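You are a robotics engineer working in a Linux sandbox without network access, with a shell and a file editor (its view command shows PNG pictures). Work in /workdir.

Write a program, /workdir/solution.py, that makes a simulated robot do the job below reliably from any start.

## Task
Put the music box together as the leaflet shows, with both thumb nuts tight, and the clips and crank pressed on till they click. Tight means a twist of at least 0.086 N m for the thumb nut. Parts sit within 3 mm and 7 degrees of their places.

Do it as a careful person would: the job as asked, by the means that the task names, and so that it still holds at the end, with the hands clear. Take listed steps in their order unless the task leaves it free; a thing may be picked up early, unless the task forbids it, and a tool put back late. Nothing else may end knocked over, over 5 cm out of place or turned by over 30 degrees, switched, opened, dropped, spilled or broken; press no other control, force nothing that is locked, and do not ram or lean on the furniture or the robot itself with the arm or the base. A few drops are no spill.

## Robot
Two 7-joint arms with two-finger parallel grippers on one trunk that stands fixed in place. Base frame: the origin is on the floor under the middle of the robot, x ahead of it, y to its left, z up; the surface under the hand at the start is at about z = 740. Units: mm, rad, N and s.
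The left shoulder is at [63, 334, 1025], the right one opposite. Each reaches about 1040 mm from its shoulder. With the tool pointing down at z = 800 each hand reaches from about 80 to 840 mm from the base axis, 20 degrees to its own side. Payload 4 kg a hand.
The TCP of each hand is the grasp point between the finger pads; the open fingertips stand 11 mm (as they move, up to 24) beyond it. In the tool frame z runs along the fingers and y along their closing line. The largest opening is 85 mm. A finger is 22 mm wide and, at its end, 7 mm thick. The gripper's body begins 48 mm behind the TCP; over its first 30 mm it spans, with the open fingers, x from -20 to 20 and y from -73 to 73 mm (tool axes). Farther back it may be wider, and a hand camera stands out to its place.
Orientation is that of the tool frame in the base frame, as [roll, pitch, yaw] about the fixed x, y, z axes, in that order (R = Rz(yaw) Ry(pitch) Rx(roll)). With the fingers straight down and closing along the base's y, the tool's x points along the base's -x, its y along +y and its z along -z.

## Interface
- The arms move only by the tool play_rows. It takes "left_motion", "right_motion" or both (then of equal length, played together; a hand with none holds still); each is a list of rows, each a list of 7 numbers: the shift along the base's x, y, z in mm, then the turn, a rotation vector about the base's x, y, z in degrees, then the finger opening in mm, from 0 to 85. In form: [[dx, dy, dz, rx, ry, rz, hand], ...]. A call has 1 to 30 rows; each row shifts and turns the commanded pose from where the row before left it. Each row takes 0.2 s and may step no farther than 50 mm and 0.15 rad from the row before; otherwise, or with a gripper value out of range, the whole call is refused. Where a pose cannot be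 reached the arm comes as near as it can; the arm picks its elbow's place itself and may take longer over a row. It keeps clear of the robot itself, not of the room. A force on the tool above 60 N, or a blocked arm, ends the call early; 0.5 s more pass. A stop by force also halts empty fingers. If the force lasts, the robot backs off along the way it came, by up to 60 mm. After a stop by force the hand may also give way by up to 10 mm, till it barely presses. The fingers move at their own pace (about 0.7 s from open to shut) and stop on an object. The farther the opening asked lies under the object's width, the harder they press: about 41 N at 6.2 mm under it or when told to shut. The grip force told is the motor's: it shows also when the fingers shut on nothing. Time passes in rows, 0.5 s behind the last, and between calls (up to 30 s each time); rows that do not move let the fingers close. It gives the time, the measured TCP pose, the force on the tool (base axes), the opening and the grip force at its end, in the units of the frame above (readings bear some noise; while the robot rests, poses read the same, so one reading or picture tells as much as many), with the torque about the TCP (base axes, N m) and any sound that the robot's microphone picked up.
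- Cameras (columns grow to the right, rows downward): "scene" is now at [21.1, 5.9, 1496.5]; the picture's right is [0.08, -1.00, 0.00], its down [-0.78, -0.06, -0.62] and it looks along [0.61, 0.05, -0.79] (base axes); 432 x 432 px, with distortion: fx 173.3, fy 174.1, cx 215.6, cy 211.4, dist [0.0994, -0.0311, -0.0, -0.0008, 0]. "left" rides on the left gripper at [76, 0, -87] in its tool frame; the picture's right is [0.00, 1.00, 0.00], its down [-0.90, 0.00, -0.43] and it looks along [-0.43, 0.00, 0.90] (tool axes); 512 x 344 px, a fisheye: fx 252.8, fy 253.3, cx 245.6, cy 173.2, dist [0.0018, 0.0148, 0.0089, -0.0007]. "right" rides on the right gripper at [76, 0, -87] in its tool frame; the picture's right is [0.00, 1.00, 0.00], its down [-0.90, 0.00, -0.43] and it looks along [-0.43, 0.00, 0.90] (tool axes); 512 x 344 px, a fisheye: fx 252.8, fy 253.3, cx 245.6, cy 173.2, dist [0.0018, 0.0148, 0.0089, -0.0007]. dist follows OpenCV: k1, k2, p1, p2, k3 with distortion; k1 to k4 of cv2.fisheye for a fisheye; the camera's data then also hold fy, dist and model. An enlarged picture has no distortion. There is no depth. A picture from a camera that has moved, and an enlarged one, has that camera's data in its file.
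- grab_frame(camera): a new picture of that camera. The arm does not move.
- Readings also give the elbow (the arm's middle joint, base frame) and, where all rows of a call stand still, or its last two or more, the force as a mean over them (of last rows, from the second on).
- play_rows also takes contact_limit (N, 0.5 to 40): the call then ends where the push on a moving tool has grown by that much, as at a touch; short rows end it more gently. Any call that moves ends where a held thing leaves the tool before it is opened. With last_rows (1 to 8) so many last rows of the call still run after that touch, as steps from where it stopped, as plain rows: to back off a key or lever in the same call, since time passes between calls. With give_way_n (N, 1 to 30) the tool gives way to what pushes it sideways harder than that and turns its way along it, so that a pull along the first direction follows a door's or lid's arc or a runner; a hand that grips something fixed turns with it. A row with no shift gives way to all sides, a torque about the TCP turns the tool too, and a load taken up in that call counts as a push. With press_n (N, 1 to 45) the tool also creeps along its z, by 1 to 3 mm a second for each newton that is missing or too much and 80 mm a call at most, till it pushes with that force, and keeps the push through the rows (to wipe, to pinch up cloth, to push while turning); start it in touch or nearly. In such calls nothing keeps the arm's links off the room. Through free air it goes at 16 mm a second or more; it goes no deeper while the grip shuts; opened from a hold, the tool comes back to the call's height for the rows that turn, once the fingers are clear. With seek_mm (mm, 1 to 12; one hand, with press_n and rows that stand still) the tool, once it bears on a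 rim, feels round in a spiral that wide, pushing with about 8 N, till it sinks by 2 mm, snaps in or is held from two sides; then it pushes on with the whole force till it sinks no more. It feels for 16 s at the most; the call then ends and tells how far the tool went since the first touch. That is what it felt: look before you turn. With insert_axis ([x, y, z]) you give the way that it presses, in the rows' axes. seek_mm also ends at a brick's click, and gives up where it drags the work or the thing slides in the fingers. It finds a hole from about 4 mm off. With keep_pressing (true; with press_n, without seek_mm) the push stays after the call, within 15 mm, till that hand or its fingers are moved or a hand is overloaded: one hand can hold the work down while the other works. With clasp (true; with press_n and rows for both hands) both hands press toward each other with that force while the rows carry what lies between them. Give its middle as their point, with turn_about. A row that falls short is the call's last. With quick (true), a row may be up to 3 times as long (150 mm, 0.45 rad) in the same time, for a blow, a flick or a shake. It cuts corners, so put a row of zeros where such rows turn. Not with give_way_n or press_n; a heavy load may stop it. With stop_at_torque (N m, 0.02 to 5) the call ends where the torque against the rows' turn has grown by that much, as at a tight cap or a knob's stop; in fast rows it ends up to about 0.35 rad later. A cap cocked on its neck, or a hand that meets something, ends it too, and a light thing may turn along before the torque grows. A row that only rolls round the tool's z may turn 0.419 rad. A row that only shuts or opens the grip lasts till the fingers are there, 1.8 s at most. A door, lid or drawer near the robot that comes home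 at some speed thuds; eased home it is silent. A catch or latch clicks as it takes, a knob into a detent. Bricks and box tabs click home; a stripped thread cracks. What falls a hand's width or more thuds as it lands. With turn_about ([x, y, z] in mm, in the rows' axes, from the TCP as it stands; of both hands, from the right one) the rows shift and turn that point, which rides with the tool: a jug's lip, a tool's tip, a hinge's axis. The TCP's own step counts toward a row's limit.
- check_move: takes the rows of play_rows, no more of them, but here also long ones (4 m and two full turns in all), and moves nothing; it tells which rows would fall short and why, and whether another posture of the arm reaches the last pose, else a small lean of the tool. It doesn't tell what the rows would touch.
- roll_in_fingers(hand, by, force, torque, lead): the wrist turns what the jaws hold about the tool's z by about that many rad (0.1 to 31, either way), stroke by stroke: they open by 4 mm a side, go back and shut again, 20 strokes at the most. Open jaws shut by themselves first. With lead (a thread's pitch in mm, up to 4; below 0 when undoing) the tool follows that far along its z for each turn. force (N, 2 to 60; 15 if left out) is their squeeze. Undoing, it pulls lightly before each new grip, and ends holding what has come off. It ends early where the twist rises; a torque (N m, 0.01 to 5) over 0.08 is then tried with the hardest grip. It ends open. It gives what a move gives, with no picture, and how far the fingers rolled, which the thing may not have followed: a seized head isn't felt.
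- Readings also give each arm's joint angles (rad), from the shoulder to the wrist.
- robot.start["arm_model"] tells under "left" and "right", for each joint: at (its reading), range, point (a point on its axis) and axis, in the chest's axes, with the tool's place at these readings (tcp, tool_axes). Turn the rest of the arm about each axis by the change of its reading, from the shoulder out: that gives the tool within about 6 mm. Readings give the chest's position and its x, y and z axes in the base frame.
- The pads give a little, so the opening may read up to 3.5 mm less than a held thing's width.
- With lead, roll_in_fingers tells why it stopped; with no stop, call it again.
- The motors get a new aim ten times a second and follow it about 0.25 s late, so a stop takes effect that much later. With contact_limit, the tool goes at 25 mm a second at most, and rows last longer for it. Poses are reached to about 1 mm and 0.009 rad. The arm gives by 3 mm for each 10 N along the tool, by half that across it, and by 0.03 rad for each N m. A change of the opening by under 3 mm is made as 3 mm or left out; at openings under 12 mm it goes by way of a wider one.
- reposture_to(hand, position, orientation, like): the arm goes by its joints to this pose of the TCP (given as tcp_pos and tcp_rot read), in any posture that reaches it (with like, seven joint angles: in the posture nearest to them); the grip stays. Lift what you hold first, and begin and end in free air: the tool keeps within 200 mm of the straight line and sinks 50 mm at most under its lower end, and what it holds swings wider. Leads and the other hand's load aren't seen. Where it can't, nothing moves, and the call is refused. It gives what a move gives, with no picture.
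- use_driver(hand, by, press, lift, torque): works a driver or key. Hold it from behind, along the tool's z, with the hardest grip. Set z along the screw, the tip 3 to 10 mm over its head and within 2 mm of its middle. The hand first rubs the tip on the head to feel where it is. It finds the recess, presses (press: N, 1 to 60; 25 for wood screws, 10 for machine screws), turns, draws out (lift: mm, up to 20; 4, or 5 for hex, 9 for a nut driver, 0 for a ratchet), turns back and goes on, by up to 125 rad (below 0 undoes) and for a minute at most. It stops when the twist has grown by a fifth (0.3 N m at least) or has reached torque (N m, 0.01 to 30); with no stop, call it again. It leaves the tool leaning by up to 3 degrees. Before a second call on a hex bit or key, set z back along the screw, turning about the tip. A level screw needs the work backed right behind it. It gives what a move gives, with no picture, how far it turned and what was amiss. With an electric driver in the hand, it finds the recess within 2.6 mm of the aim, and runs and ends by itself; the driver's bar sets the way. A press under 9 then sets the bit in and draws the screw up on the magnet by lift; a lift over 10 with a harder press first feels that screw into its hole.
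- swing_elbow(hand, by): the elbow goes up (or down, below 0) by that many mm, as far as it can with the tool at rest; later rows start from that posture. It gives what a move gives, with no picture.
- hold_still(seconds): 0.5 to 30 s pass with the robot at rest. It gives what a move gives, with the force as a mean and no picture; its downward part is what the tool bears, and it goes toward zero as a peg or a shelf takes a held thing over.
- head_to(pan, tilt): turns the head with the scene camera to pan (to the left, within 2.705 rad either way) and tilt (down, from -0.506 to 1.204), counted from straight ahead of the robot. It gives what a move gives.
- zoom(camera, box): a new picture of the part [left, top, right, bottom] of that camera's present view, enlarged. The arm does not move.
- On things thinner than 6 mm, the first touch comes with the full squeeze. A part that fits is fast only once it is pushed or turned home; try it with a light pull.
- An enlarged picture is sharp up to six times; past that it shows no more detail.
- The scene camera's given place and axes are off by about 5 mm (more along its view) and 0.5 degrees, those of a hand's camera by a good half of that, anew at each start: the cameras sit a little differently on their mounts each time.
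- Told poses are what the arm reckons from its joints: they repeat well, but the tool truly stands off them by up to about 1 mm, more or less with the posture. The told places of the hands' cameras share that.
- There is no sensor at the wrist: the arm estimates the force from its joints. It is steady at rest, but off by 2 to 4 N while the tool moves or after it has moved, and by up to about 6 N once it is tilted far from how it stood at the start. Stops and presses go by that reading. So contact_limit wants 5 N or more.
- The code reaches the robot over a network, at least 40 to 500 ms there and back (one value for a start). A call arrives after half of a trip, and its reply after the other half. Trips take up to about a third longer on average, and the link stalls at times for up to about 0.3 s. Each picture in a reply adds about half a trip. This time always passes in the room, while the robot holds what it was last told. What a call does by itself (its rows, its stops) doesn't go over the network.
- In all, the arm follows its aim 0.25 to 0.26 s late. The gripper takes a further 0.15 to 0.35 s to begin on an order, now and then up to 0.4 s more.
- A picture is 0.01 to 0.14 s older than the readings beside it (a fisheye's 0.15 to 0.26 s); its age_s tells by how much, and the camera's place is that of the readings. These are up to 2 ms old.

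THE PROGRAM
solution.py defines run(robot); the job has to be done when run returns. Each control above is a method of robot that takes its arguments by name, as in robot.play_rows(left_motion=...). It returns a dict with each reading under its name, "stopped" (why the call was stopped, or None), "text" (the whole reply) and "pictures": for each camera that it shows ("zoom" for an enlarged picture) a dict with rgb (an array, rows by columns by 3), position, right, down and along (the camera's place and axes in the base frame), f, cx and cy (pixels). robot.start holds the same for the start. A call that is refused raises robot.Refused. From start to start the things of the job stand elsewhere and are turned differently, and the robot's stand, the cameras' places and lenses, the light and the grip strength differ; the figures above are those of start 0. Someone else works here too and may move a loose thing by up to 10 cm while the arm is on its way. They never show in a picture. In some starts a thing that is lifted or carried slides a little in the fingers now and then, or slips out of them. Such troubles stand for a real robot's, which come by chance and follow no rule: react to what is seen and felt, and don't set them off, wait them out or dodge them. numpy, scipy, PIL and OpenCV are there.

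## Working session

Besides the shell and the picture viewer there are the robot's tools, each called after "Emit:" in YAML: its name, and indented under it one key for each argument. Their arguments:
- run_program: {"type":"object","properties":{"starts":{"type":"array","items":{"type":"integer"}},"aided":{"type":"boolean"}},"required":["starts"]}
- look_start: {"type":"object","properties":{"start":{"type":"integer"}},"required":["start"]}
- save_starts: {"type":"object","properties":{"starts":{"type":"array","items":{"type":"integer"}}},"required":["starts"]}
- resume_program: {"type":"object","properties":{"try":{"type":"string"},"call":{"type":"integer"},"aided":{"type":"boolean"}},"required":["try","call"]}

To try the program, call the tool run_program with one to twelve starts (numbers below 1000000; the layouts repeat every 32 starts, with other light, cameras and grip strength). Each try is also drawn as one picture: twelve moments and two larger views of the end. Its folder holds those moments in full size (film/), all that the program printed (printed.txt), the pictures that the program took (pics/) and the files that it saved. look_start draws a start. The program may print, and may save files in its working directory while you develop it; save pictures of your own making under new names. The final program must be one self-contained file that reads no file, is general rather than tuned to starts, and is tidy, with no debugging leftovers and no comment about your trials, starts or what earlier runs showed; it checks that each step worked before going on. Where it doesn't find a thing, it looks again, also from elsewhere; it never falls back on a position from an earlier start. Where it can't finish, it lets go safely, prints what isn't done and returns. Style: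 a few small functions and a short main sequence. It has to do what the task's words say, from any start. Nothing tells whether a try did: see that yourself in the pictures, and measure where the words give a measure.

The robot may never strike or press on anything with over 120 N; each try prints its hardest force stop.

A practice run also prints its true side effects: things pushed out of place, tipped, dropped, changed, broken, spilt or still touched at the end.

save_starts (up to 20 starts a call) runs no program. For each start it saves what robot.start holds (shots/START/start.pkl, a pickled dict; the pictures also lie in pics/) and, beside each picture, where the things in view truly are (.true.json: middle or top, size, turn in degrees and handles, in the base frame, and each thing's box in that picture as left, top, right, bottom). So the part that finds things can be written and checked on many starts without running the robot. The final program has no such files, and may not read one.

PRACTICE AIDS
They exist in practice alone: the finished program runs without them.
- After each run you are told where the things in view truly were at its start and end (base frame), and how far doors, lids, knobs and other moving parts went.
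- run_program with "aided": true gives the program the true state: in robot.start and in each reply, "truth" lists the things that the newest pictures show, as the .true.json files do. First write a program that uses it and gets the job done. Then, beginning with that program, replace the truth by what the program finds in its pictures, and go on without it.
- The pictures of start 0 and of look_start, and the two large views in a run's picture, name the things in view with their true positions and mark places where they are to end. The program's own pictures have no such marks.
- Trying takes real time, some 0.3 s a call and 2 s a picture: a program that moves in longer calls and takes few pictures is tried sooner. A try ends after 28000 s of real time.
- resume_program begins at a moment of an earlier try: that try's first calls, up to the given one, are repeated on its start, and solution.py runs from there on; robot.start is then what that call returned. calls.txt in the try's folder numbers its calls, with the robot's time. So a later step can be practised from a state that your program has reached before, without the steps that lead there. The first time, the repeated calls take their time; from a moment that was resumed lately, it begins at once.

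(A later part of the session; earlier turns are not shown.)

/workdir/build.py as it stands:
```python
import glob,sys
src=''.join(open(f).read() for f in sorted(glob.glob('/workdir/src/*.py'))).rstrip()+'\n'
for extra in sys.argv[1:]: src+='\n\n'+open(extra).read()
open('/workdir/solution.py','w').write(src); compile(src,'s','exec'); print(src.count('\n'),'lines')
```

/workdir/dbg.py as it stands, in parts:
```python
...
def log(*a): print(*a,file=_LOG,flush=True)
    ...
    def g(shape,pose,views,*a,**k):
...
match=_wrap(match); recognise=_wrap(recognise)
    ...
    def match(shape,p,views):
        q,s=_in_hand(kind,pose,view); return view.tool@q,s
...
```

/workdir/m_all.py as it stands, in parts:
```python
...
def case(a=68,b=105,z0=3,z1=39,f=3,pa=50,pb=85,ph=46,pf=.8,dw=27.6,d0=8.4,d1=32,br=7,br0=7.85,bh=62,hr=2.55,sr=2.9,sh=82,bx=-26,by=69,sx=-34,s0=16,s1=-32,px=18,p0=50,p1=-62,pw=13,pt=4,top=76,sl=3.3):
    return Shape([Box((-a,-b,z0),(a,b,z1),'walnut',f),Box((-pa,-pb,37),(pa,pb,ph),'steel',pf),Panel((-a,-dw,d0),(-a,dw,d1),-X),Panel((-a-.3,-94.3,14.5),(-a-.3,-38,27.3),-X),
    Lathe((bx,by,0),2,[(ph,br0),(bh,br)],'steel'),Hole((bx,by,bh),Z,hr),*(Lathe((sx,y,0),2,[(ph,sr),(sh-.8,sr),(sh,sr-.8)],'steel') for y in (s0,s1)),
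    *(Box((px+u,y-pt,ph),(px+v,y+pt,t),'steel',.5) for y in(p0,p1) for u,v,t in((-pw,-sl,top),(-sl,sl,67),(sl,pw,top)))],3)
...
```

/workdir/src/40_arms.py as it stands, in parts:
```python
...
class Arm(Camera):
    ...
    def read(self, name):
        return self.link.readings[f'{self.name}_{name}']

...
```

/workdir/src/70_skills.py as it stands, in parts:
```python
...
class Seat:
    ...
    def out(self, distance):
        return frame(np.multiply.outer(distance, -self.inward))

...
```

```bash
cd /workdir && cat dd.py | head -50; cat > m_dr.py <<'EOF'
import re,glob,sys,pickle,numpy as np
np.set_printoptions(precision=1,suppress=True,linewidth=200,sign=' ')
inv=np.linalg.inv
from scipy.spatial.transform import Rotation as R
num=lambda s:np.array(s.split(),float)
def attempts(run):
    s=[s for s in open(f'{run}/log.txt').read().split('===== ') if s.startswith('fill trinket')]
    if not s: return
    last={}; pos=None; out=[]
    for l in s[0].split('\n'):
        m=re.match(r'  d(\d+) match (\w+)',l)
        if m: last[m[2]]=int(m[1]); last[m[2]+'pos']=pos
        if l.startswith('PLAN'): out.append([]); 
        m=re.match(r'(\d+) ([lr]) (\w+) n(\d+) d\[(.*?)\] -> \[(.*?)\] F\[(.*?)\] g([\d.]+)/(\d+)',l)
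        if m and float(m[8])>2:
            if "'contact_limit': 7" in l and num(m[5])[0]>30: out[-1].append(dict(last,start=pos,end=num(m[6]),arm=m[2],ok=num(m[6])[0]-pos[0]>20))
            pos=num(m[6])
    return [a for a in out if a]
def load(run,n): return pickle.load(open(f'{run}/d{n:03d}.pkl','rb'))
if __name__=='__main__':
  for run in sys.argv[1:]:
    run='runs/'+run
    for a in attempts(run) or []:
        print(run,'---')
        for p in a:
            d,c=load(run,p['drawer']),load(run,p['case']); case=c['pose'].copy(); case[2,3]/=2
            D=d['pose'].copy(); D[:3,3]+=p['start']-p['drawerpos']; rel=inv(case)@D
            print(p['arm'],'OK' if p['ok'] else '  ','tip',(rel@[66,0,0,1])[:3]-[-68,0,10.4],'rot',np.degrees(R.from_matrix(rel[:3,:3]).as_rotvec()),'abs tip',(D@[66,0,0,1])[:3],'mouth',(case@[-68,0,10.4,1])[:3],'tool',p['start'], p['end']-p['start'] if p['ok'] else '')
EOF
python3 m_dr.py 036_start59 036_start64 | cut -c1-170
```

```text
from dv import *
import pickle
def mkview(d):
    v=View.__new__(View); v.pose=d['pose']; v.f=d['f']; v.centre=d['centre']; v.rgb=d['rgb'].astype(np.float32); v.size=np.array(v.rgb.shape[1::-1]); v.slopes={}; v.tool=d['tool']; v.usual_mat=d.get('mat',np.array([4.35,-.09,-.14]))
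    v.screens=[] if v.tool is None else [(Shape(fingers(d.get('gap',85),tip_of(d.get('gap',85)))),v.tool,.7)]
    return v
def data(s):
    D=pickle.load(open(f'/workdir/data/{s}.pkl','rb')); D['views']=[(t,mkview(d)) for t,d in D['views']]; return D
def data2(s):
    D=data(s); c=D['case']@inv(D['case_head'])
    for t,v in D['views']:
        if t in('head','mid','wide'): v.told=v.pose; v.pose=c@v.pose
    return D
def of(D,tag): return [v for t,v in D['views'] if t==tag or t[0]==tag]
STARTS=(1,2,3,7,8,9,10,12,14,16,18)
KINDS={k.name:k for k in (CYLINDER,CLIP,FLYWHEEL,BLOCK,COMB,NUT,DRAWER,CRANK,COVER)}
GT=pickle.load(open('/workdir/data/gt.pkl','rb'))
def rec(path):
    d=pickle.load(open(path,'rb')); vs=[]
    for w in d['views']:
        v=mkview({**w,'tool':None}); v.tool=w['tool']
        for bx,rd,p,m in w['screens']:
            s=Shape([]); s.boxes,s.rods=bx,rd; v.screens.append((s,p,m))
        vs.append(v)
    d['views']=vs; return d
def recs(run,name,stereo=None):
    import re
    for f in sorted(glob.glob(f'/workdir/runs/{run}*/log.txt')):
        for m in re.finditer(r' d(\d+) (match|recognise) %s ([\d.]+)'%name,open(f).read()):
            d=rec(f.replace('log.txt','d%03d.pkl'%int(m[1]))); d['id']=f.split('start')[1].split('/')[0]+'d'+m[1]
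            if stereo is None or stereo==(len(d['views'])>1): yield d
runs/036_start59 ---
r    tip [-2.   0.2 -0. ] rot [-0.  -0.5  0.2] abs tip [-70.1   0.7  10.5] mouth [-68.1   0.5  10.5] tool [-120.4    0.8   34.4] 
r    tip [-2.7 -1.4 -0.3] rot [-0.  0. -0.] abs tip [-70.4  -1.1  10.1] mouth [-67.8   0.2  10.4] tool [-120.8   -0.6   34.1] 
r    tip [-2.6 -0.   0.6] rot [ 0.4 -0.3  0. ] abs tip [-70.3   0.4  11.1] mouth [-67.7   0.4  10.6] tool [-120.5    0.6   35.1] 
r    tip [-2.7  0.2 -2.1] rot [-0.  -0.1  0.1] abs tip [-69.9   0.4   8.3] mouth [-67.3   0.2  10.5] tool [-120.1    0.6   32.6] 
r    tip [-2.6  0.5  0.2] rot [-0.2 -0.5  0.1] abs tip [-69.8   0.9  10.9] mouth [-67.2   0.3  10.7] tool [-120.     1.1   34.9] 
r    tip [-3.  -0.7  0.2] rot [ 0.2 -0.3  0.2] abs tip [-70.1  -0.8  10.8] mouth [-67.1  -0.1  10.6] tool [-119.9   -0.8   35.1] 
r    tip [-2.7 -1.8 -1.4] rot [ 0.2 -0.3  0.2] abs tip [-69.9  -1.6   9.3] mouth [-67.2   0.1  10.7] tool [-119.9   -1.5   33.1] 
r    tip [-2.2  1.1  0.8] rot [ 0.2 -0.2  0.2] abs tip [-68.9   0.9  11.2] mouth [-66.7  -0.2  10.4] tool [-119.3    1.1   35.2] 
r    tip [-3.   1.5 -1.1] rot [ 0.1 -0.2  0. ] abs tip [-69.5   1.3   9.5] mouth [-66.6  -0.3  10.6] tool [-119.7    1.5   33.5] 
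runs/036_start59 ---
r OK tip [-2.2 -0.6 -0.3] rot [ 0.  -0.1 -0. ] abs tip [-68.5  -1.2  10.3] mouth [-66.2  -0.6  10.7] tool [-120.4   -0.2   31.6] [38.4 -0.5 -0.3]
runs/036_start64 ---
r    tip [-2.8 -0.4 -0.5] rot [ 0.2 -0.3 -0.2] abs tip [-70.1  -0.8  10.3] mouth [-67.3  -0.5  10.8] tool [-124.7    0.3   38.6] 
r    tip [-2.7 -0.4 -0.6] rot [ 0.3  0.1  0.4] abs tip [-69.8  -0.9  10.3] mouth [-67.2  -0.4  10.8] tool [-124.6   -0.3   38.9] 
r    tip [-3.6 -1.3  1.5] rot [-0.5 -0.1 -0.4] abs tip [-70.5  -1.8  12.2] mouth [-66.9  -0.5  10.7] tool [-125.2   -0.3   40.6] 
r    tip [-2.8 -0.3 -1. ] rot [-0.  -0.3  0.4] abs tip [-69.4  -0.9   9.9] mouth [-66.7  -0.6  10.9] tool [-124.1    0.    38.4] 
r    tip [-2.9  0.2 -0.4] rot [ 0.3 -0.  -0.2] abs tip [-69.6  -0.5  10.3] mouth [-66.7  -0.7  10.7] tool [-124.2    0.8   39. ] 
r    tip [-2.  -0.6  0.5] rot [ 0.1 -0.3  0.3] abs tip [-68.3  -1.2  11.4] mouth [-66.4  -0.6  10.9] tool [-123.2   -0.6   40. ] 
r    tip [-2.9 -1.3 -1.4] rot [-0.5  0.2 -0.4] abs tip [-69.1  -2.    9.5] mouth [-66.2  -0.7  10.9] tool [-123.6   -0.2   38. ] 
r    tip [-2.7  0.5  1.3] rot [ 0.4 -0.4  0.1] abs tip [-68.6  -0.3  12.1] mouth [-65.9  -0.8  10.8] tool [-123.3    0.9   40.1] 
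r    tip [-3.1  1.1 -1.2] rot [ 0.2  0.2  0.1] abs tip [-68.8   0.3   9.6] mouth [-65.8  -0.8  10.9] tool [-123.4    1.5   38.2] 
runs/036_start64 ---
r    tip [-3.2  0.4 -0.5] rot [-0.3 -0.2  0.1] abs tip [-68.8  -0.3  10.2] mouth [-65.6  -0.8  10.6] tool [-122.2    0.4   29.9] 
r    tip [-2.9 -1.2 -0.4] rot [ 0.2 -0.1 -0. ] abs tip [-68.   -2.2  10.3] mouth [-65.1  -1.   10.8] tool [-122.    -1.6   29.6] 
r    tip [-3.  -0.7  0.6] rot [ 0.1  0.2 -0.3] abs tip [-68.   -1.8  11.3] mouth [-65.   -1.1  10.7] tool [-122.    -0.7   30.9] 
r    tip [-3.2 -0.4 -0.8] rot [-0.3 -0.2  0. ] abs tip [-68.1  -1.6  10. ] mouth [-64.8  -1.2  10.8] tool [-121.8   -0.6   28.9] 
r    tip [-4.5  1.4 -0. ] rot [ 0.2 -0.1  0. ] abs tip [-69.2   0.2  10.7] mouth [-64.8  -1.3  10.8] tool [-122.8    0.8   29.9] 
r    tip [-3.4 -1.1  0.6] rot [ 0.1 -0.1  0.3] abs tip [-68.1  -2.4  11.5] mouth [-64.7  -1.3  10.9] tool [-121.9   -1.9   31.1] 
r    tip [-3.5 -1.4 -1. ] rot [-0.3 -0.2 -0.1] abs tip [-67.8  -2.7   9.7] mouth [-64.3  -1.3  10.7] tool [-121.5   -1.8   29.1] 
r    tip [-3.1  1.5 -0.2] rot [ 0.2 -0.2 -0.1] abs tip [-67.1   0.3  10.4] mouth [-64.1  -1.3  10.6] tool [-121.1    1.1   30.1] 
r    tip [-2.9  0.7 -0.9] rot [-0.4 -0.1 -0.1] abs tip [-67.   -0.6   9.8] mouth [-64.1  -1.3  10.7] tool [-120.9    0.3   28.9] 
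runs/036_start64 ---
l    tip [-2.4 -0.8 -1.3] rot [ 0.  -0.1  0. ] abs tip [-66.   -1.9   9.2] mouth [-63.5  -1.2  10.5] tool [-121.6   -1.3   43.5] 
l    tip [-2.4 -1.3 -0.9] rot [-0.2 -0.  -0.1] abs tip [-65.6  -2.3   9.7] mouth [-63.2  -1.   10.6] tool [-121.4   -1.6   43.9] 
l    tip [-2.8 -0.2 -0.1] rot [-0.3  0.2 -0.3] abs tip [-65.8  -1.   10.4] mouth [-63.   -0.8  10.5] tool [-121.6   -0.3   45.3] 
l    tip [-2.8  1.  -1.2] rot [ 0.4 -0.3 -0. ] abs tip [-65.4   0.3   9.3] mouth [-62.6  -0.7  10.5] tool [-121.5    0.2   43.4] 
l    tip [-2.1  0.7 -0.8] rot [-0.1 -0.  -0. ] abs tip [-64.4   0.3   9.7] mouth [-62.3  -0.5  10.5] tool [-120.6    0.4   44.2] 
l    tip [-3.2 -1.5  0.6] rot [ 0.2  0.1 -0.1] abs tip [-65.3  -1.8  11.2] mouth [-62.1  -0.3  10.6] tool [-121.2   -1.7   45.2] 
l    tip [-2.8 -1.6 -1.5] rot [ 0.  -0.6 -0.1] abs tip [-65.   -1.8   9. ] mouth [-62.1  -0.3  10.5] tool [-121.1   -1.7   42.9] 
l    tip [-2.6  0.2  0.1] rot [-0.3  0.3 -0.1] abs tip [-64.4   0.   10.6] mouth [-61.8  -0.2  10.5] tool [-120.2    0.5   45.2] 
l    tip [-2.7  1.3 -1.3] rot [ 0.  -0.4 -0. ] abs tip [-64.4   1.2   9.2] mouth [-61.7  -0.2  10.6] tool [-120.4    1.1   43.1] 
runs/036_start64 ---
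l    tip [-2.4  0.4 -0.2] rot [ 0.1  0.  -0.1] abs tip [-63.9  -0.1  10. ] mouth [-61.4  -0.4  10.2] tool [-116.3    0.3   29.9] 
l    tip [-3.3 -1.3 -1. ] rot [-0.  -0.1 -0.1] abs tip [-64.2  -1.7   9.3] mouth [-61.   -0.4  10.3] tool [-116.9   -1.2   29. ] 
l    tip [-2.1 -0.   1.1] rot [ 0.1  0.3 -0.1] abs tip [-62.8  -0.3  11.2] mouth [-60.7  -0.3  10.2] tool [-115.8   -0.1   31.2] 
l    tip [-3.   0.1 -1.8] rot [ 0.1 -0.3 -0.1] abs tip [-63.7   0.1   8.5] mouth [-60.7  -0.   10.3] tool [-116.4    0.6   28.2] 
l OK tip [-2.7  0.9 -1.4] rot [-0.4 -0.1 -0.1] abs tip [-63.1   1.1   8.8] mouth [-60.4   0.1  10.2] tool [-115.8    1.6   29.1] [38.  -0.8  0.3]
```

```bash
cd /workdir && cat > m_dr2.py <<'EOF'
from m_dr import *
import matplotlib; matplotlib.use('Agg'); import matplotlib.pyplot as P
EOF
python3 -c "import matplotlib" 2>&1 | tail -1; cat > m_dr2.py <<'EOF'
from m_dr import *
import cv2,os
rows=[]
for run in sorted(glob.glob('runs/0*')):
    if int(run[5:8])<17 or not os.path.exists(run+'/log.txt'): continue
    for k,a in enumerate(attempts(run) or []):
        for j,p in enumerate(a):
            try: d,c=load(run,p['drawer']),load(run,p['case'])
            except Exception: continue
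            case=c['pose'].copy(); cz=case[2,3]; case[2,3]/=2
            D=d['pose'].copy(); D[:3,3]+=p['start']-p['drawerpos']; rel=inv(case)@D
            rows.append((run[5:],k,j,p['arm'],p['ok'],(rel@[66,0,0,1])[:3]-[-68,0,10.4],np.degrees(R.from_matrix(rel[:3,:3]).as_rotvec()),(D@[66,0,0,1])[2],p['end']-p['start'],cz))
pickle.dump(rows,open('data/dr.pkl','wb'))
im=np.full((500,1000,3),255,np.uint8)
for o in (250,750):
    for g in range(-3,4): cv2.line(im,(o+g*80,0),(o+g*80,500),(200,200,200) if g else (0,0,0)); cv2.line(im,(o-250,250+g*80),(o+250,250+g*80),(200,200,200) if g else (0,0,0))
for r in rows:
    for o,z in ((250,r[5][2]),(750,r[7]-10.4)): cv2.circle(im,(int(o+80*r[5][1]),int(250-80*z)),6 if r[4] else 3,(0,160,0) if r[4] else (0,0,255),-1 if r[2]==0 else 1)
cv2.imwrite('v/a.png',im)
for r in rows:
    if r[4]: print(*r[:4],r[5][1:],r[6],round(r[7],1),r[8][1:],round(r[9],1))
EOF
rm -f v/a.png; python3 m_dr2.py
```

```text
ModuleNotFoundError: No module named 'matplotlib'
017_start10 0 0 r [-0.1  0.5] [ 0.2 -0.4  0.1] 11.4 [ 0.3 -0.1] 1.0
017_start11 0 3 r [-0.7  1. ] [-0.2 -0.3 -0.2] 11.0 [-0.7 -0.7] -0.0
017_start13 0 0 r [ 0.1 -0.1] [-0.   0.2  0.1] 10.3 [ 0.1  0. ] 0.0
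017_start14 0 3 r [-0.2  1.2] [ 0.   0.6 -0.3] 12.1 [-1.5 -0.4] 1.9
017_start15 0 0 r [-0.   0.3] [-0.   0.1  0.2] 10.8 [-0.4 -0.1] 0.5
017_start6 0 0 l [-0.1  0.4] [ 0.4 -0.   0.1] 10.6 [ 0.3 -0.3] 0.0
017_start7 0 3 r [ 0.6  0.2] [ 0.3  0.1 -0. ] 10.6 [-1.4 -0.5] 0.3
017_start8 1 3 r [-0.6  0. ] [ 0.2 -0.  -0. ] 10.7 [ 0.1  0. ] 0.5
017_start9 0 2 r [-0.8  0.3] [ 0.2 -0.3  0.1] 11.0 [ 0.   0.3] 0.7
020_start17 0 0 r [-0.   0.2] [ 0.1 -0.1  0.3] 10.4 [-0.2 -0.5] -0.3
020_start19 0 0 r [ 0.1 -0.7] [ 0.  -0.1  0.2] 10.4 [-0.   0.6] 1.3
020_start32 0 4 r [-0.9 -1.7] [-0.2 -0.2 -0.2] 8.6 [-0.3  0.4] -0.2
020_start33 0 0 r [-0.5 -0.5] [ 0.2  0.1 -0.3] 9.9 [-0.6 -0.6] 0.0
020_start34 0 0 r [ 0.7  0.8] [ 0.1 -0.1  0. ] 11.6 [-0.8 -0.8] 1.0
020_start35 0 2 r [-0.4 -0.4] [ 0.2  0.2  0.1] 9.8 [-0.2 -0.5] 0.0
020_start36 1 3 r [-0.6 -0.1] [-0.2 -0.2  0. ] 10.5 [ 0.1  0.1] 0.6
020_start40 0 0 r [-0.5 -0.9] [ 0.5 -0.2 -0. ] 9.4 [ 0.5  0.3] 0.1
020_start44 0 0 r [-0.  -0.3] [-0.1  0.1  0.1] 9.6 [-0.2  0.6] -0.8
020_start48 0 0 r [ 0.1 -0.3] [-0.1 -0.1  0.2] 10.3 [-0.6  0.3] 0.6
021_start38 0 4 l [ 0.9 -0.8] [-0.1 -0.1  0.3] 9.2 [-0.4  0. ] -0.0
021_start39 0 0 r [ 0.3 -0.1] [ 0.2 -0.1  0.2] 10.4 [ 0.9  0.2] 0.7
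021_start41 0 4 r [ 0.4 -1.2] [-0.   0.3  0.2] 9.0 [-0.7  0.6] -0.8
021_start42 1 0 r [-0.4  0.6] [-0.1 -0.3 -0. ] 11.0 [ 0.2 -0.4] 1.1
021_start43 0 0 r [ 0.6 -0.4] [ 0.1 -0.4 -0.2] 9.7 [-1.5  0.2] -0.5
021_start45 0 0 r [ 0.9  0.2] [-0.4 -0.1  0.2] 10.6 [-0.8  0.1] 0.0
021_start46 0 2 r [-0.5 -1.3] [ 0.1  0.   0.2] 9.3 [-0.2  0.5] 0.6
021_start47 1 0 r [ 0.1  0.3] [ 0.  -0.2  0.2] 10.8 [-0.2 -1. ] 0.3
021_start49 0 0 r [-0.2  0.1] [-0.  -0.2 -0.1] 10.3 [-0.2 -0.4] 0.0
021_start51 0 0 r [ 1. -0.] [ 0.3 -0.6  0.1] 10.7 [-0.2 -0.1] 0.1
021_start66 0 0 r [ 0.6  0.1] [ 0.2 -0.2 -0. ] 10.8 [-1.1  0.3] 0.5
021_start82 1 0 r [-0.6 -0. ] [-0.1 -0.4 -0.2] 10.6 [ 0.4 -0.5] 0.6
032_start24 2 3 r [-0.7 -1.4] [-0.2  0.4  0. ] 8.7 [ 0.7  0.1] 0.2
032_start52 0 1 r [-1. -0.] [-0.2 -0.1 -0.3] 10.1 [ 0.1 -0.1] -0.1
032_start53 0 0 r [-0.8 -0.2] [-0.3 -0.4 -0.2] 10.4 [ 2.4 -0.3] 0.4
032_start54 0 0 r [-0.2 -0.7] [-0.1 -0.1 -0.2] 9.6 [-0.9  0.6] 0.2
032_start55 0 3 r [-0.5 -0.3] [-0.  -0.1  0. ] 10.6 [ 0.7  0.3] 1.2
032_start56 0 0 r [-0.5 -0.3] [-0.4 -0.   0. ] 10.6 [-0.1 -0.4] 1.0
032_start57 1 1 r [-1.1 -0.4] [ 0.1 -0.3 -0. ] 10.5 [ 0.5  0.3] 0.8
032_start58 0 0 r [ 0.2 -0.2] [ 0.5 -0.3 -0.1] 10.2 [-0.9  0. ] 0.4
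032_start60 0 0 r [-0.1  0.1] [-0.1 -0.3  0.3] 10.8 [-0.2  0.2] 0.9
032_start61 0 0 r [-0.6 -0.9] [-0.3  0.2 -0.2] 9.2 [-0.8 -0.5] -0.1
032_start62 0 3 r [ 0.2 -0.9] [-0.1 -0.2 -0.1] 9.6 [-0.5  0.3] 0.3
036_start59 1 0 r [-0.6 -0.3] [ 0.  -0.1 -0. ] 10.3 [-0.5 -0.3] 0.8
036_start63 0 0 r [ 0.7  0.2] [ 0.2 -0.2 -0.1] 11.0 [-0.6  0. ] 1.3
036_start64 3 4 l [ 0.9 -1.4] [-0.4 -0.1 -0.1] 8.8 [-0.8  0.3] 0.2
036_start65 0 0 r [ 0.3 -0.7] [ 0.3  0.  -0.1] 9.8 [-0.4  0.6] -0.1
036_start67 0 0 r [-0.7 -0.6] [-0.  -0.2 -0.1] 9.4 [ 1.5  0.2] 0.2
036_start68 1 5 r [-1.4  0.9] [ 0.3 -0.1 -0.1] 11.7 [ 0.5 -0.3] 0.8
036_start69 0 0 r [-0.6 -0.4] [ 0.   0.3 -0.1] 10.0 [-0.2  0.4] -0.2
036_start70 0 0 l [-1.1 -0.1] [-0.1  0.  -0.2] 10.3 [ 0.4 -0.3] -0.1
036_start71 0 0 r [-0.  -0.7] [-0.2 -0.  -0.1] 10.0 [-0.8  0.4] 0.9
036_start72 0 0 r [-0.3  0.4] [-0.3 -0.   0.1] 11.0 [ 0.6 -0.4] 0.5
036_start73 0 0 r [ 0.1 -0.3] [ 0.1  0.1 -0. ] 10.1 [-0.3  0.1] -0.2
036_start91 0 1 r [-1.1 -0.1] [-0.4  0.1  0.2] 10.8 [-0.2 -0.4] 0.8
```

View /workdir/v/a.png

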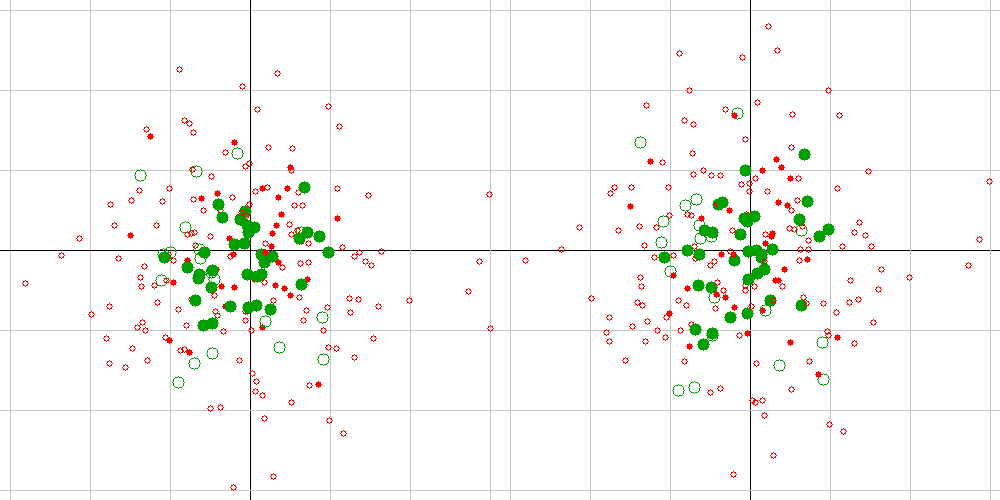

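```bash
cd /workdir && python3 build.py dbg.py && awk 'length>130' src/*.py; df -h /workdir | tail -1
```

```text
1954 lines
/dev/vda        252G   23G   59G  29% /
```

Emit:
run_program:
  starts: [91,123,74,75,76,77,78,79,80,81,83,84]

```text
start 91: the program ran to its end; ended at 1628 s after 547 calls; force stops 0; side effects: none; picture: runs/037_start91/film.png
truly, at the start (base frame, mm): pin cylinder middle [685.0, 286.0, 772.0], turned 4.0 degrees; comb block middle [796.0, -8.0, 751.0], turned -97.0 degrees; steel comb middle [508.0, 183.0, 759.0], turned -86.0 degrees; flywheel middle [490.0, -65.0, 767.0], turned -80.0 degrees; trinket drawer middle [571.0, -415.0, 765.0], turned 33.0 degrees; clear cover middle [717.0, -346.0, 789.0], turned -104.0 degrees; bearing clip middle [503.0, 36.0, 754.0], turned -126.0 degrees; bearing clip middle [600.0, 356.0, 754.0], turned -178.0 degrees; thumb nut middle [437.0, 357.0, 755.0], turned -59.0 degrees; thumb nut middle [494.0, 405.0, 750.0], turned 9.0 degrees; crank middle [597.0, -299.0, 763.0], turned -160.0 degrees; music box case middle [651.0, -18.0, 789.0], turned -86.0 degrees; music box work board middle [606.0, -21.0, 758.0], turned -86.0 degrees
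truly, at the end (base frame, mm): pin cylinder middle [674.0, -52.0, 818.0], turned 4.0 degrees; comb block middle [620.0, -30.0, 804.0], turned 93.0 degrees; steel comb middle [631.0, -30.0, 817.0], turned -87.0 degrees; flywheel middle [624.0, 47.0, 813.0], turned -80.0 degrees; trinket drawer middle [609.0, -23.0, 769.0], turned -87.0 degrees; clear cover middle [653.0, -20.0, 828.0], turned -87.0 degrees; bearing clip middle [668.0, 31.0, 825.0], turned 93.0 degrees; bearing clip middle [675.0, -81.0, 825.0], turned 93.0 degrees; thumb nut middle [618.0, -6.0, 827.0], turned -75.0 degrees; thumb nut middle [621.0, -54.0, 827.0], turned 71.0 degrees; crank middle [681.0, -151.0, 806.0], turned 4.0 degrees
Trying again: the bearing clip is no longer where it was.
The music box is put together.

start 123: the program ran to its end; ended at 1638 s after 546 calls; force stops 0; side effects: none; picture: runs/037_start123/film.png
truly, at the start (base frame, mm): pin cylinder middle [685.0, 286.0, 772.0], turned 4.0 degrees; comb block middle [796.0, -8.0, 751.0], turned -97.0 degrees; steel comb middle [508.0, 183.0, 759.0], turned -86.0 degrees; flywheel middle [490.0, -65.0, 767.0], turned -80.0 degrees; trinket drawer middle [571.0, -415.0, 765.0], turned 33.0 degrees; clear cover middle [717.0, -346.0, 789.0], turned -104.0 degrees; bearing clip middle [503.0, 36.0, 754.0], turned -126.0 degrees; bearing clip middle [600.0, 356.0, 754.0], turned -178.0 degrees; thumb nut middle [437.0, 357.0, 755.0], turned -59.0 degrees; thumb nut middle [494.0, 405.0, 750.0], turned 9.0 degrees; crank middle [597.0, -299.0, 763.0], turned -160.0 degrees; music box case middle [651.0, -18.0, 789.0], turned -86.0 degrees; music box work board middle [606.0, -21.0, 758.0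], turned -86.0 degrees
truly, at the end (base frame, mm): pin cylinder middle [672.0, -51.0, 818.0], turned 4.0 degrees; comb block middle [619.0, -29.0, 804.0], turned 94.0 degrees; steel comb middle [630.0, -29.0, 817.0], turned -86.0 degrees; flywheel middle [622.0, 48.0, 813.0], turned -141.0 degrees; trinket drawer middle [608.0, -22.0, 769.0], turned -86.0 degrees; clear cover middle [653.0, -19.0, 828.0], turned -86.0 degrees; bearing clip middle [666.0, 32.0, 825.0], turned 94.0 degrees; bearing clip middle [674.0, -80.0, 825.0], turned -84.0 degrees; thumb nut middle [617.0, -6.0, 827.0], turned 166.0 degrees; thumb nut middle [620.0, -54.0, 827.0], turned 97.0 degrees; crank middle [679.0, -150.0, 806.0], turned 4.0 degrees
Trying again: the pin cylinder does not sit right.
The music box is put together.

start 74: the program ran to its end; ended at 1493 s after 525 calls; force stops 0; side effects: none; picture: runs/037_start74/film.png
truly, at the start (base frame, mm): pin cylinder middle [704.0, 227.0, 772.0], turned 3.0 degrees; comb block middle [482.0, -42.0, 758.0], turned -19.0 degrees; steel comb middle [526.0, 126.0, 759.0], turned -87.0 degrees; flywheel middle [515.0, -112.0, 767.0], turned -54.0 degrees; trinket drawer middle [533.0, -508.0, 761.0], turned -127.0 degrees; clear cover middle [690.0, -401.0, 789.0], turned 60.0 degrees; bearing clip middle [439.0, 142.0, 748.0], turned 11.0 degrees; bearing clip middle [525.0, 251.0, 754.0], turned -78.0 degrees; thumb nut middle [771.0, 91.0, 755.0], turned -9.0 degrees; thumb nut middle [507.0, 47.0, 755.0], turned 123.0 degrees; crank middle [528.0, -397.0, 763.0], turned 156.0 degrees; music box work board middle [621.0, -79.0, 758.0], turned -87.0 degrees; music box case middle [666.0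, -77.0, 789.0], turned -87.0 degrees
truly, at the end (base frame, mm): pin cylinder middle [689.0, -111.0, 818.0], turned 3.0 degrees; comb block middle [636.0, -89.0, 804.0], turned -87.0 degrees; steel comb middle [647.0, -88.0, 817.0], turned -87.0 degrees; flywheel middle [640.0, -11.0, 813.0], turned -9.0 degrees; trinket drawer middle [625.0, -82.0, 769.0], turned -87.0 degrees; clear cover middle [669.0, -79.0, 828.0], turned -87.0 degrees; bearing clip middle [690.0, -141.0, 825.0], turned -87.0 degrees; bearing clip middle [685.0, -29.0, 825.0], turned 91.0 degrees; thumb nut middle [637.0, -113.0, 827.0], turned 160.0 degrees; thumb nut middle [635.0, -65.0, 827.0], turned 73.0 degrees; crank middle [694.0, -211.0, 806.0], turned 3.0 degrees
The music box is put together.

start 75: the program ran to its end; ended at 1509 s after 525 calls; force stops 0; side effects: none; picture: runs/037_start75/film.png
truly, at the start (base frame, mm): pin cylinder middle [744.0, 309.0, 772.0], turned -4.0 degrees; comb block middle [460.0, 96.0, 757.0], turned 0.0 degrees; steel comb middle [554.0, 232.0, 759.0], turned -95.0 degrees; flywheel middle [626.0, -180.0, 767.0], turned 144.0 degrees; trinket drawer middle [598.0, -309.0, 761.0], turned -97.0 degrees; clear cover middle [742.0, -324.0, 789.0], turned 57.0 degrees; bearing clip middle [614.0, 324.0, 754.0], turned -9.0 degrees; bearing clip middle [566.0, 371.0, 754.0], turned 1.0 degrees; thumb nut middle [757.0, 170.0, 755.0], turned 96.0 degrees; thumb nut middle [494.0, 56.0, 755.0], turned 84.0 degrees; crank middle [487.0, -367.0, 763.0], turned -159.0 degrees; music box case middle [666.0, 13.0, 789.0], turned -95.0 degrees; music box work board middle [621.0, 16.0, 758.0], turned -95.0 degrees
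truly, at the end (base frame, mm): pin cylinder middle [685.0, -23.0, 818.0], turned -4.0 degrees; comb block middle [636.0, 6.0, 804.0], turned -95.0 degrees; steel comb middle [647.0, 5.0, 817.0], turned -94.0 degrees; flywheel middle [649.0, 82.0, 813.0], turned -156.0 degrees; trinket drawer middle [626.0, 14.0, 769.0], turned -94.0 degrees; clear cover middle [670.0, 12.0, 828.0], turned -94.0 degrees; bearing clip middle [683.0, -52.0, 825.0], turned -93.0 degrees; bearing clip middle [692.0, 60.0, 825.0], turned 86.0 degrees; thumb nut middle [634.0, -18.0, 827.0], turned 27.0 degrees; thumb nut middle [637.0, 30.0, 827.0], turned 96.0 degrees; crank middle [677.0, -122.0, 806.0], turned -5.0 degrees
The music box is put together.

start 76: the program ran to its end; ended at 1496 s after 506 calls; force stops 0; side effects: none; picture: runs/037_start76/film.png
truly, at the start (base frame, mm): pin cylinder middle [695.0, 354.0, 772.0], turned -1.0 degrees; comb block middle [482.0, 49.0, 758.0], turned 144.0 degrees; steel comb middle [511.0, 265.0, 759.0], turned -91.0 degrees; trinket drawer middle [463.0, -353.0, 761.0], turned -175.0 degrees; clear cover middle [698.0, -324.0, 788.0], turned -2.0 degrees; bearing clip middle [777.0, 179.0, 748.0], turned -10.0 degrees; bearing clip middle [452.0, 401.0, 754.0], turned -64.0 degrees; thumb nut middle [546.0, 468.0, 755.0], turned 100.0 degrees; thumb nut middle [643.0, 255.0, 755.0], turned -81.0 degrees; crank middle [569.0, -246.0, 763.0], turned 68.0 degrees; music box case middle [637.0, 53.0, 789.0], turned -91.0 degrees; music box work board middle [592.0, 54.0, 758.0], turned -91.0 degrees
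truly, at the end (base frame, mm): pin cylinder middle [656.0, 20.0, 818.0], turned -1.0 degrees; comb block middle [605.0, 45.0, 804.0], turned -91.0 degrees; steel comb middle [616.0, 45.0, 817.0], turned -91.0 degrees; flywheel middle [614.0, 122.0, 813.0], turned -52.0 degrees; trinket drawer middle [595.0, 54.0, 769.0], turned -91.0 degrees; clear cover middle [639.0, 52.0, 828.0], turned -91.0 degrees; bearing clip middle [656.0, -10.0, 825.0], turned 90.0 degrees; bearing clip middle [658.0, 102.0, 825.0], turned 89.0 degrees; thumb nut middle [605.0, 69.0, 827.0], turned 113.0 degrees; thumb nut middle [604.0, 21.0, 827.0], turned -132.0 degrees; crank middle [654.0, -80.0, 806.0], turned -1.0 degrees
Trying again: the left arm was stopped in row 5 (left hand): the held thing left the tool; the commanded pose is now the measured one.
The music box is put together.

start 77: the program ran to its end; ended at 1560 s after 512 calls; force stops 0; side effects: none; picture: runs/037_start77/film.png
truly, at the start (base frame, mm): pin cylinder middle [770.0, 319.0, 772.0], turned -4.0 degrees; comb block middle [521.0, 394.0, 758.0], turned -177.0 degrees; steel comb middle [581.0, 242.0, 759.0], turned -94.0 degrees; flywheel middle [499.0, 56.0, 767.0], turned 91.0 degrees; trinket drawer middle [500.0, -372.0, 761.0], turned 80.0 degrees; clear cover middle [682.0, -356.0, 789.0], turned 177.0 degrees; bearing clip middle [702.0, 179.0, 754.0], turned -70.0 degrees; bearing clip middle [638.0, 398.0, 754.0], turned 149.0 degrees; thumb nut middle [529.0, 236.0, 755.0], turned 151.0 degrees; thumb nut middle [841.0, 268.0, 748.0], turned -66.0 degrees; crank middle [577.0, -223.0, 763.0], turned -126.0 degrees; music box work board middle [648.0, 26.0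, 758.0], turned -94.0 degrees; music box case middle [693.0, 22.0, 789.0], turned -94.0 degrees
truly, at the end (base frame, mm): pin cylinder middle [712.0, -13.0, 818.0], turned 175.0 degrees; comb block middle [663.0, 17.0, 804.0], turned 85.0 degrees; steel comb middle [673.0, 15.0, 817.0], turned -95.0 degrees; flywheel middle [677.0, 93.0, 813.0], turned -164.0 degrees; trinket drawer middle [653.0, 24.0, 769.0], turned -95.0 degrees; clear cover middle [698.0, 21.0, 828.0], turned -95.0 degrees; bearing clip middle [710.0, -42.0, 825.0], turned -95.0 degrees; bearing clip middle [719.0, 70.0, 825.0], turned 85.0 degrees; thumb nut middle [664.0, 40.0, 827.0], turned 139.0 degrees; thumb nut middle [660.0, -8.0, 827.0], turned 78.0 degrees; crank middle [704.0, -112.0, 806.0], turned -5.0 degrees
Trying again: the fingers missed the bearing clip.
The music box is put together.

start 78: the program ran to its end; ended at 1817 s after 608 calls; force stops 0; side effects: none; picture: runs/037_start78/film.png
truly, at the start (base frame, mm): pin cylinder middle [710.0, 228.0, 772.0], turned -2.0 degrees; comb block middle [450.0, 192.0, 758.0], turned 88.0 degrees; steel comb middle [524.0, 143.0, 759.0], turned -92.0 degrees; flywheel middle [765.0, -284.0, 759.0], turned 50.0 degrees; trinket drawer middle [485.0, -437.0, 765.0], turned -173.0 degrees; clear cover middle [625.0, -424.0, 789.0], turned 99.0 degrees; bearing clip middle [483.0, 255.0, 754.0], turned 153.0 degrees; bearing clip middle [764.0, 329.0, 754.0], turned -42.0 degrees; thumb nut middle [630.0, 74.0, 755.0], turned -169.0 degrees; thumb nut middle [739.0, 101.0, 755.0], turned 101.0 degrees; crank middle [744.0, -348.0, 755.0], turned -95.0 degrees; music box case middle [646.0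, -71.0, 789.0], turned -92.0 degrees; music box work board middle [601.0, -70.0, 758.0], turned -92.0 degrees
truly, at the end (base frame, mm): pin cylinder middle [673.0, -103.0, 818.0], turned -1.0 degrees; comb block middle [622.0, -77.0, 804.0], turned 89.0 degrees; steel comb middle [633.0, -78.0, 817.0], turned -90.0 degrees; flywheel middle [631.0, 0.0, 813.0], turned 112.0 degrees; trinket drawer middle [612.0, -70.0, 769.0], turned -90.0 degrees; clear cover middle [657.0, -69.0, 828.0], turned -91.0 degrees; bearing clip middle [673.0, -132.0, 825.0], turned -89.0 degrees; bearing clip middle [674.0, -20.0, 825.0], turned 89.0 degrees; thumb nut middle [622.0, -54.0, 827.0], turned 180.0 degrees; thumb nut middle [622.0, -102.0, 827.0], turned -171.0 degrees; crank middle [673.0, -202.0, 806.0], turned -1.0 degrees
The music box is put together.

start 79: the program ran to its end; ended at 1377 s after 502 calls; force stops 0; side effects: none; picture: runs/037_start79/film.png
truly, at the start (base frame, mm): pin cylinder middle [760.0, 276.0, 772.0], turned 1.0 degrees; comb block middle [560.0, 45.0, 758.0], turned -58.0 degrees; steel comb middle [578.0, 183.0, 759.0], turned -89.0 degrees; flywheel middle [491.0, -122.0, 759.0], turned 95.0 degrees; trinket drawer middle [547.0, -433.0, 763.0], turned -39.0 degrees; clear cover middle [838.0, -338.0, 788.0], turned -24.0 degrees; bearing clip middle [723.0, 161.0, 754.0], turned 75.0 degrees; bearing clip middle [811.0, 204.0, 754.0], turned 159.0 degrees; thumb nut middle [582.0, 373.0, 755.0], turned 48.0 degrees; thumb nut middle [693.0, 219.0, 755.0], turned 56.0 degrees; crank middle [538.0, -302.0, 763.0], turned -69.0 degrees; music box work board middle [664.0, -26.0, 758.0], turned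 -89.0 degrees; music box case middle [709.0, -26.0, 789.0], turned -89.0 degrees
truly, at the end (base frame, mm): pin cylinder middle [729.0, -59.0, 818.0], turned -180.0 degrees; comb block middle [678.0, -34.0, 804.0], turned -89.0 degrees; steel comb middle [688.0, -35.0, 817.0], turned -90.0 degrees; flywheel middle [684.0, 42.0, 813.0], turned 20.0 degrees; trinket drawer middle [667.0, -27.0, 769.0], turned -90.0 degrees; clear cover middle [710.0, -27.0, 828.0], turned -90.0 degrees; bearing clip middle [730.0, -88.0, 825.0], turned 89.0 degrees; bearing clip middle [729.0, 24.0, 825.0], turned 90.0 degrees; thumb nut middle [677.0, -11.0, 827.0], turned 158.0 degrees; thumb nut middle [677.0, -59.0, 827.0], turned 101.0 degrees; crank middle [730.0, -159.0, 806.0], turned 0.0 degrees
The music box is put together.

start 80: the program ran to its end; ended at 1924 s after 632 calls; force stops 0; side effects: none; picture: runs/037_start80/film.png
truly, at the start (base frame, mm): pin cylinder middle [687.0, 347.0, 772.0], turned -2.0 degrees; comb block middle [733.0, 192.0, 758.0], turned -109.0 degrees; steel comb middle [501.0, 262.0, 759.0], turned -92.0 degrees; flywheel middle [430.0, 145.0, 767.0], turned 175.0 degrees; trinket drawer middle [517.0, -278.0, 765.0], turned -14.0 degrees; clear cover middle [723.0, -309.0, 787.0], turned -125.0 degrees; bearing clip middle [587.0, 370.0, 754.0], turned -3.0 degrees; bearing clip middle [541.0, 354.0, 754.0], turned 69.0 degrees; thumb nut middle [526.0, 184.0, 755.0], turned -17.0 degrees; thumb nut middle [631.0, 479.0, 748.0], turned 171.0 degrees; crank middle [475.0, -369.0, 752.0], turned -74.0 degrees; music box case middle [623.0, 48.0, 789.0], turned -92.0 degrees; music box work board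 middle [578.0, 49.0, 758.0], turned -92.0 degrees
truly, at the end (base frame, mm): pin cylinder middle [644.0, 13.0, 818.0], turned -2.0 degrees; comb block middle [593.0, 40.0, 804.0], turned -91.0 degrees; steel comb middle [605.0, 39.0, 817.0], turned -92.0 degrees; flywheel middle [605.0, 116.0, 813.0], turned -35.0 degrees; trinket drawer middle [584.0, 48.0, 769.0], turned -92.0 degrees; clear cover middle [627.0, 46.0, 828.0], turned -92.0 degrees; bearing clip middle [643.0, -16.0, 825.0], turned -91.0 degrees; bearing clip middle [648.0, 96.0, 825.0], turned 87.0 degrees; thumb nut middle [594.0, 64.0, 827.0], turned -108.0 degrees; thumb nut middle [593.0, 16.0, 827.0], turned 52.0 degrees; crank middle [641.0, -87.0, 806.0], turned -2.0 degrees
Trying again: the trinket drawer does not go in.
Trying again: the right arm was stopped in row 9 (right hand): the held thing left the tool; the commanded pose is now the measured one.
The music box is put together.

start 81: the program ran to its end; ended at 1406 s after 494 calls; force stops 0; side effects: none; picture: runs/037_start81/film.png
truly, at the start (base frame, mm): pin cylinder middle [671.0, 263.0, 772.0], turned 7.0 degrees; comb block middle [526.0, 51.0, 758.0], turned 131.0 degrees; steel comb middle [500.0, 151.0, 759.0], turned -83.0 degrees; flywheel middle [658.0, -177.0, 767.0], turned -107.0 degrees; trinket drawer middle [542.0, -453.0, 764.0], turned -107.0 degrees; clear cover middle [720.0, -306.0, 789.0], turned 0.0 degrees; bearing clip middle [465.0, 268.0, 754.0], turned -95.0 degrees; bearing clip middle [727.0, 110.0, 754.0], turned 95.0 degrees; thumb nut middle [454.0, 129.0, 755.0], turned 16.0 degrees; thumb nut middle [568.0, 292.0, 755.0], turned -47.0 degrees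; crank middle [632.0, -445.0, 763.0], turned -120.0 degrees; music box case middle [652.0, -43.0, 789.0], turned -83.0 degrees; music box work board middle [608.0, -48.0, 758.0], turned -83.0 degrees
truly, at the end (base frame, mm): pin cylinder middle [677.0, -75.0, 818.0], turned 7.0 degrees; comb block middle [623.0, -56.0, 804.0], turned 97.0 degrees; steel comb middle [633.0, -55.0, 817.0], turned -83.0 degrees; flywheel middle [622.0, 21.0, 813.0], turned -152.0 degrees; trinket drawer middle [612.0, -49.0, 769.0], turned -83.0 degrees; clear cover middle [656.0, -45.0, 828.0], turned -83.0 degrees; bearing clip middle [680.0, -104.0, 825.0], turned -83.0 degrees; bearing clip middle [668.0, 8.0, 825.0], turned 95.0 degrees; thumb nut middle [620.0, -32.0, 827.0], turned 6.0 degrees; thumb nut middle [625.0, -80.0, 827.0], turned -43.0 degrees; crank middle [690.0, -173.0, 806.0], turned 7.0 degrees
The music box is put together.

start 83: the program ran to its end; ended at 1483 s after 500 calls; force stops 0; side effects: none; picture: runs/037_start83/film.png
truly, at the start (base frame, mm): pin cylinder middle [678.0, 366.0, 772.0], turned 5.0 degrees; comb block middle [609.0, 334.0, 758.0], turned 146.0 degrees; steel comb middle [504.0, 259.0, 759.0], turned -85.0 degrees; flywheel middle [472.0, 77.0, 767.0], turned 135.0 degrees; trinket drawer middle [501.0, -244.0, 761.0], turned 66.0 degrees; clear cover middle [770.0, -244.0, 789.0], turned -174.0 degrees; bearing clip middle [610.0, 273.0, 754.0], turned -24.0 degrees; bearing clip middle [751.0, 147.0, 754.0], turned -25.0 degrees; thumb nut middle [407.0, 331.0, 748.0], turned -168.0 degrees; thumb nut middle [512.0, 194.0, 755.0], turned 150.0 degrees; crank middle [596.0, -213.0, 763.0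], turned 36.0 degrees; music box work board middle [606.0, 57.0, 758.0], turned -85.0 degrees; music box case middle [650.0, 61.0, 789.0], turned -85.0 degrees
truly, at the end (base frame, mm): pin cylinder middle [675.0, 31.0, 818.0], turned 5.0 degrees; comb block middle [622.0, 50.0, 804.0], turned 96.0 degrees; steel comb middle [632.0, 52.0, 817.0], turned -84.0 degrees; flywheel middle [622.0, 128.0, 813.0], turned -150.0 degrees; trinket drawer middle [610.0, 58.0, 769.0], turned -84.0 degrees; clear cover middle [654.0, 61.0, 828.0], turned -84.0 degrees; bearing clip middle [667.0, 113.0, 825.0], turned 95.0 degrees; bearing clip middle [678.0, 2.0, 825.0], turned -84.0 degrees; thumb nut middle [624.0, 27.0, 827.0], turned 157.0 degrees; thumb nut middle [619.0, 74.0, 827.0], turned -157.0 degrees; crank middle [684.0, -68.0, 806.0], turned 5.0 degrees
Trying again: the bearing clip is no longer where it was.
The music box is put together.

start 84: the program ran to its end; ended at 2000 s after 667 calls; force stops 0; side effects: none; picture: runs/037_start84/film.png
truly, at the start (base frame, mm): pin cylinder middle [659.0, 214.0, 772.0], turned -1.0 degrees; comb block middle [477.0, 25.0, 758.0], turned -119.0 degrees; steel comb middle [474.0, 127.0, 759.0], turned -92.0 degrees; flywheel middle [691.0, -135.0, 767.0], turned -9.0 degrees; trinket drawer middle [442.0, -496.0, 760.0], turned 171.0 degrees; clear cover middle [588.0, -464.0, 789.0], turned -90.0 degrees; bearing clip middle [678.0, 62.0, 754.0], turned -130.0 degrees; bearing clip middle [392.0, 210.0, 751.0], turned 178.0 degrees; thumb nut middle [733.0, 151.0, 750.0], turned -93.0 degrees; thumb nut middle [402.0, -92.0, 755.0], turned 17.0 degrees; crank middle [413.0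, -386.0, 763.0], turned -168.0 degrees; music box case middle [597.0, -86.0, 789.0], turned -92.0 degrees; music box work board middle [552.0, -85.0, 758.0], turned -92.0 degrees; music box leaflet middle [880.0, -163.0, 873.0], turned -86.0 degrees
truly, at the end (base frame, mm): pin cylinder middle [618.0, -121.0, 818.0], turned -2.0 degrees; comb block middle [567.0, -94.0, 804.0], turned 88.0 degrees; steel comb middle [578.0, -95.0, 817.0], turned -92.0 degrees; flywheel middle [577.0, -18.0, 813.0], turned -41.0 degrees; trinket drawer middle [557.0, -87.0, 769.0], turned -92.0 degrees; clear cover middle [601.0, -88.0, 828.0], turned -92.0 degrees; bearing clip middle [617.0, -150.0, 825.0], turned -92.0 degrees; bearing clip middle [621.0, -38.0, 825.0], turned 88.0 degrees; thumb nut middle [566.0, -119.0, 827.0], turned -17.0 degrees; thumb nut middle [567.0, -71.0, 827.0], turned -98.0 degrees; crank middle [614.0, -221.0, 806.0], turned -2.0 degrees
Trying again: the thumb nut is no longer where it was.
Trying again: the right arm was stopped in row 7 (right hand): the held thing left the tool; the commanded pose is now the measured one.
The music box is put together.
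```

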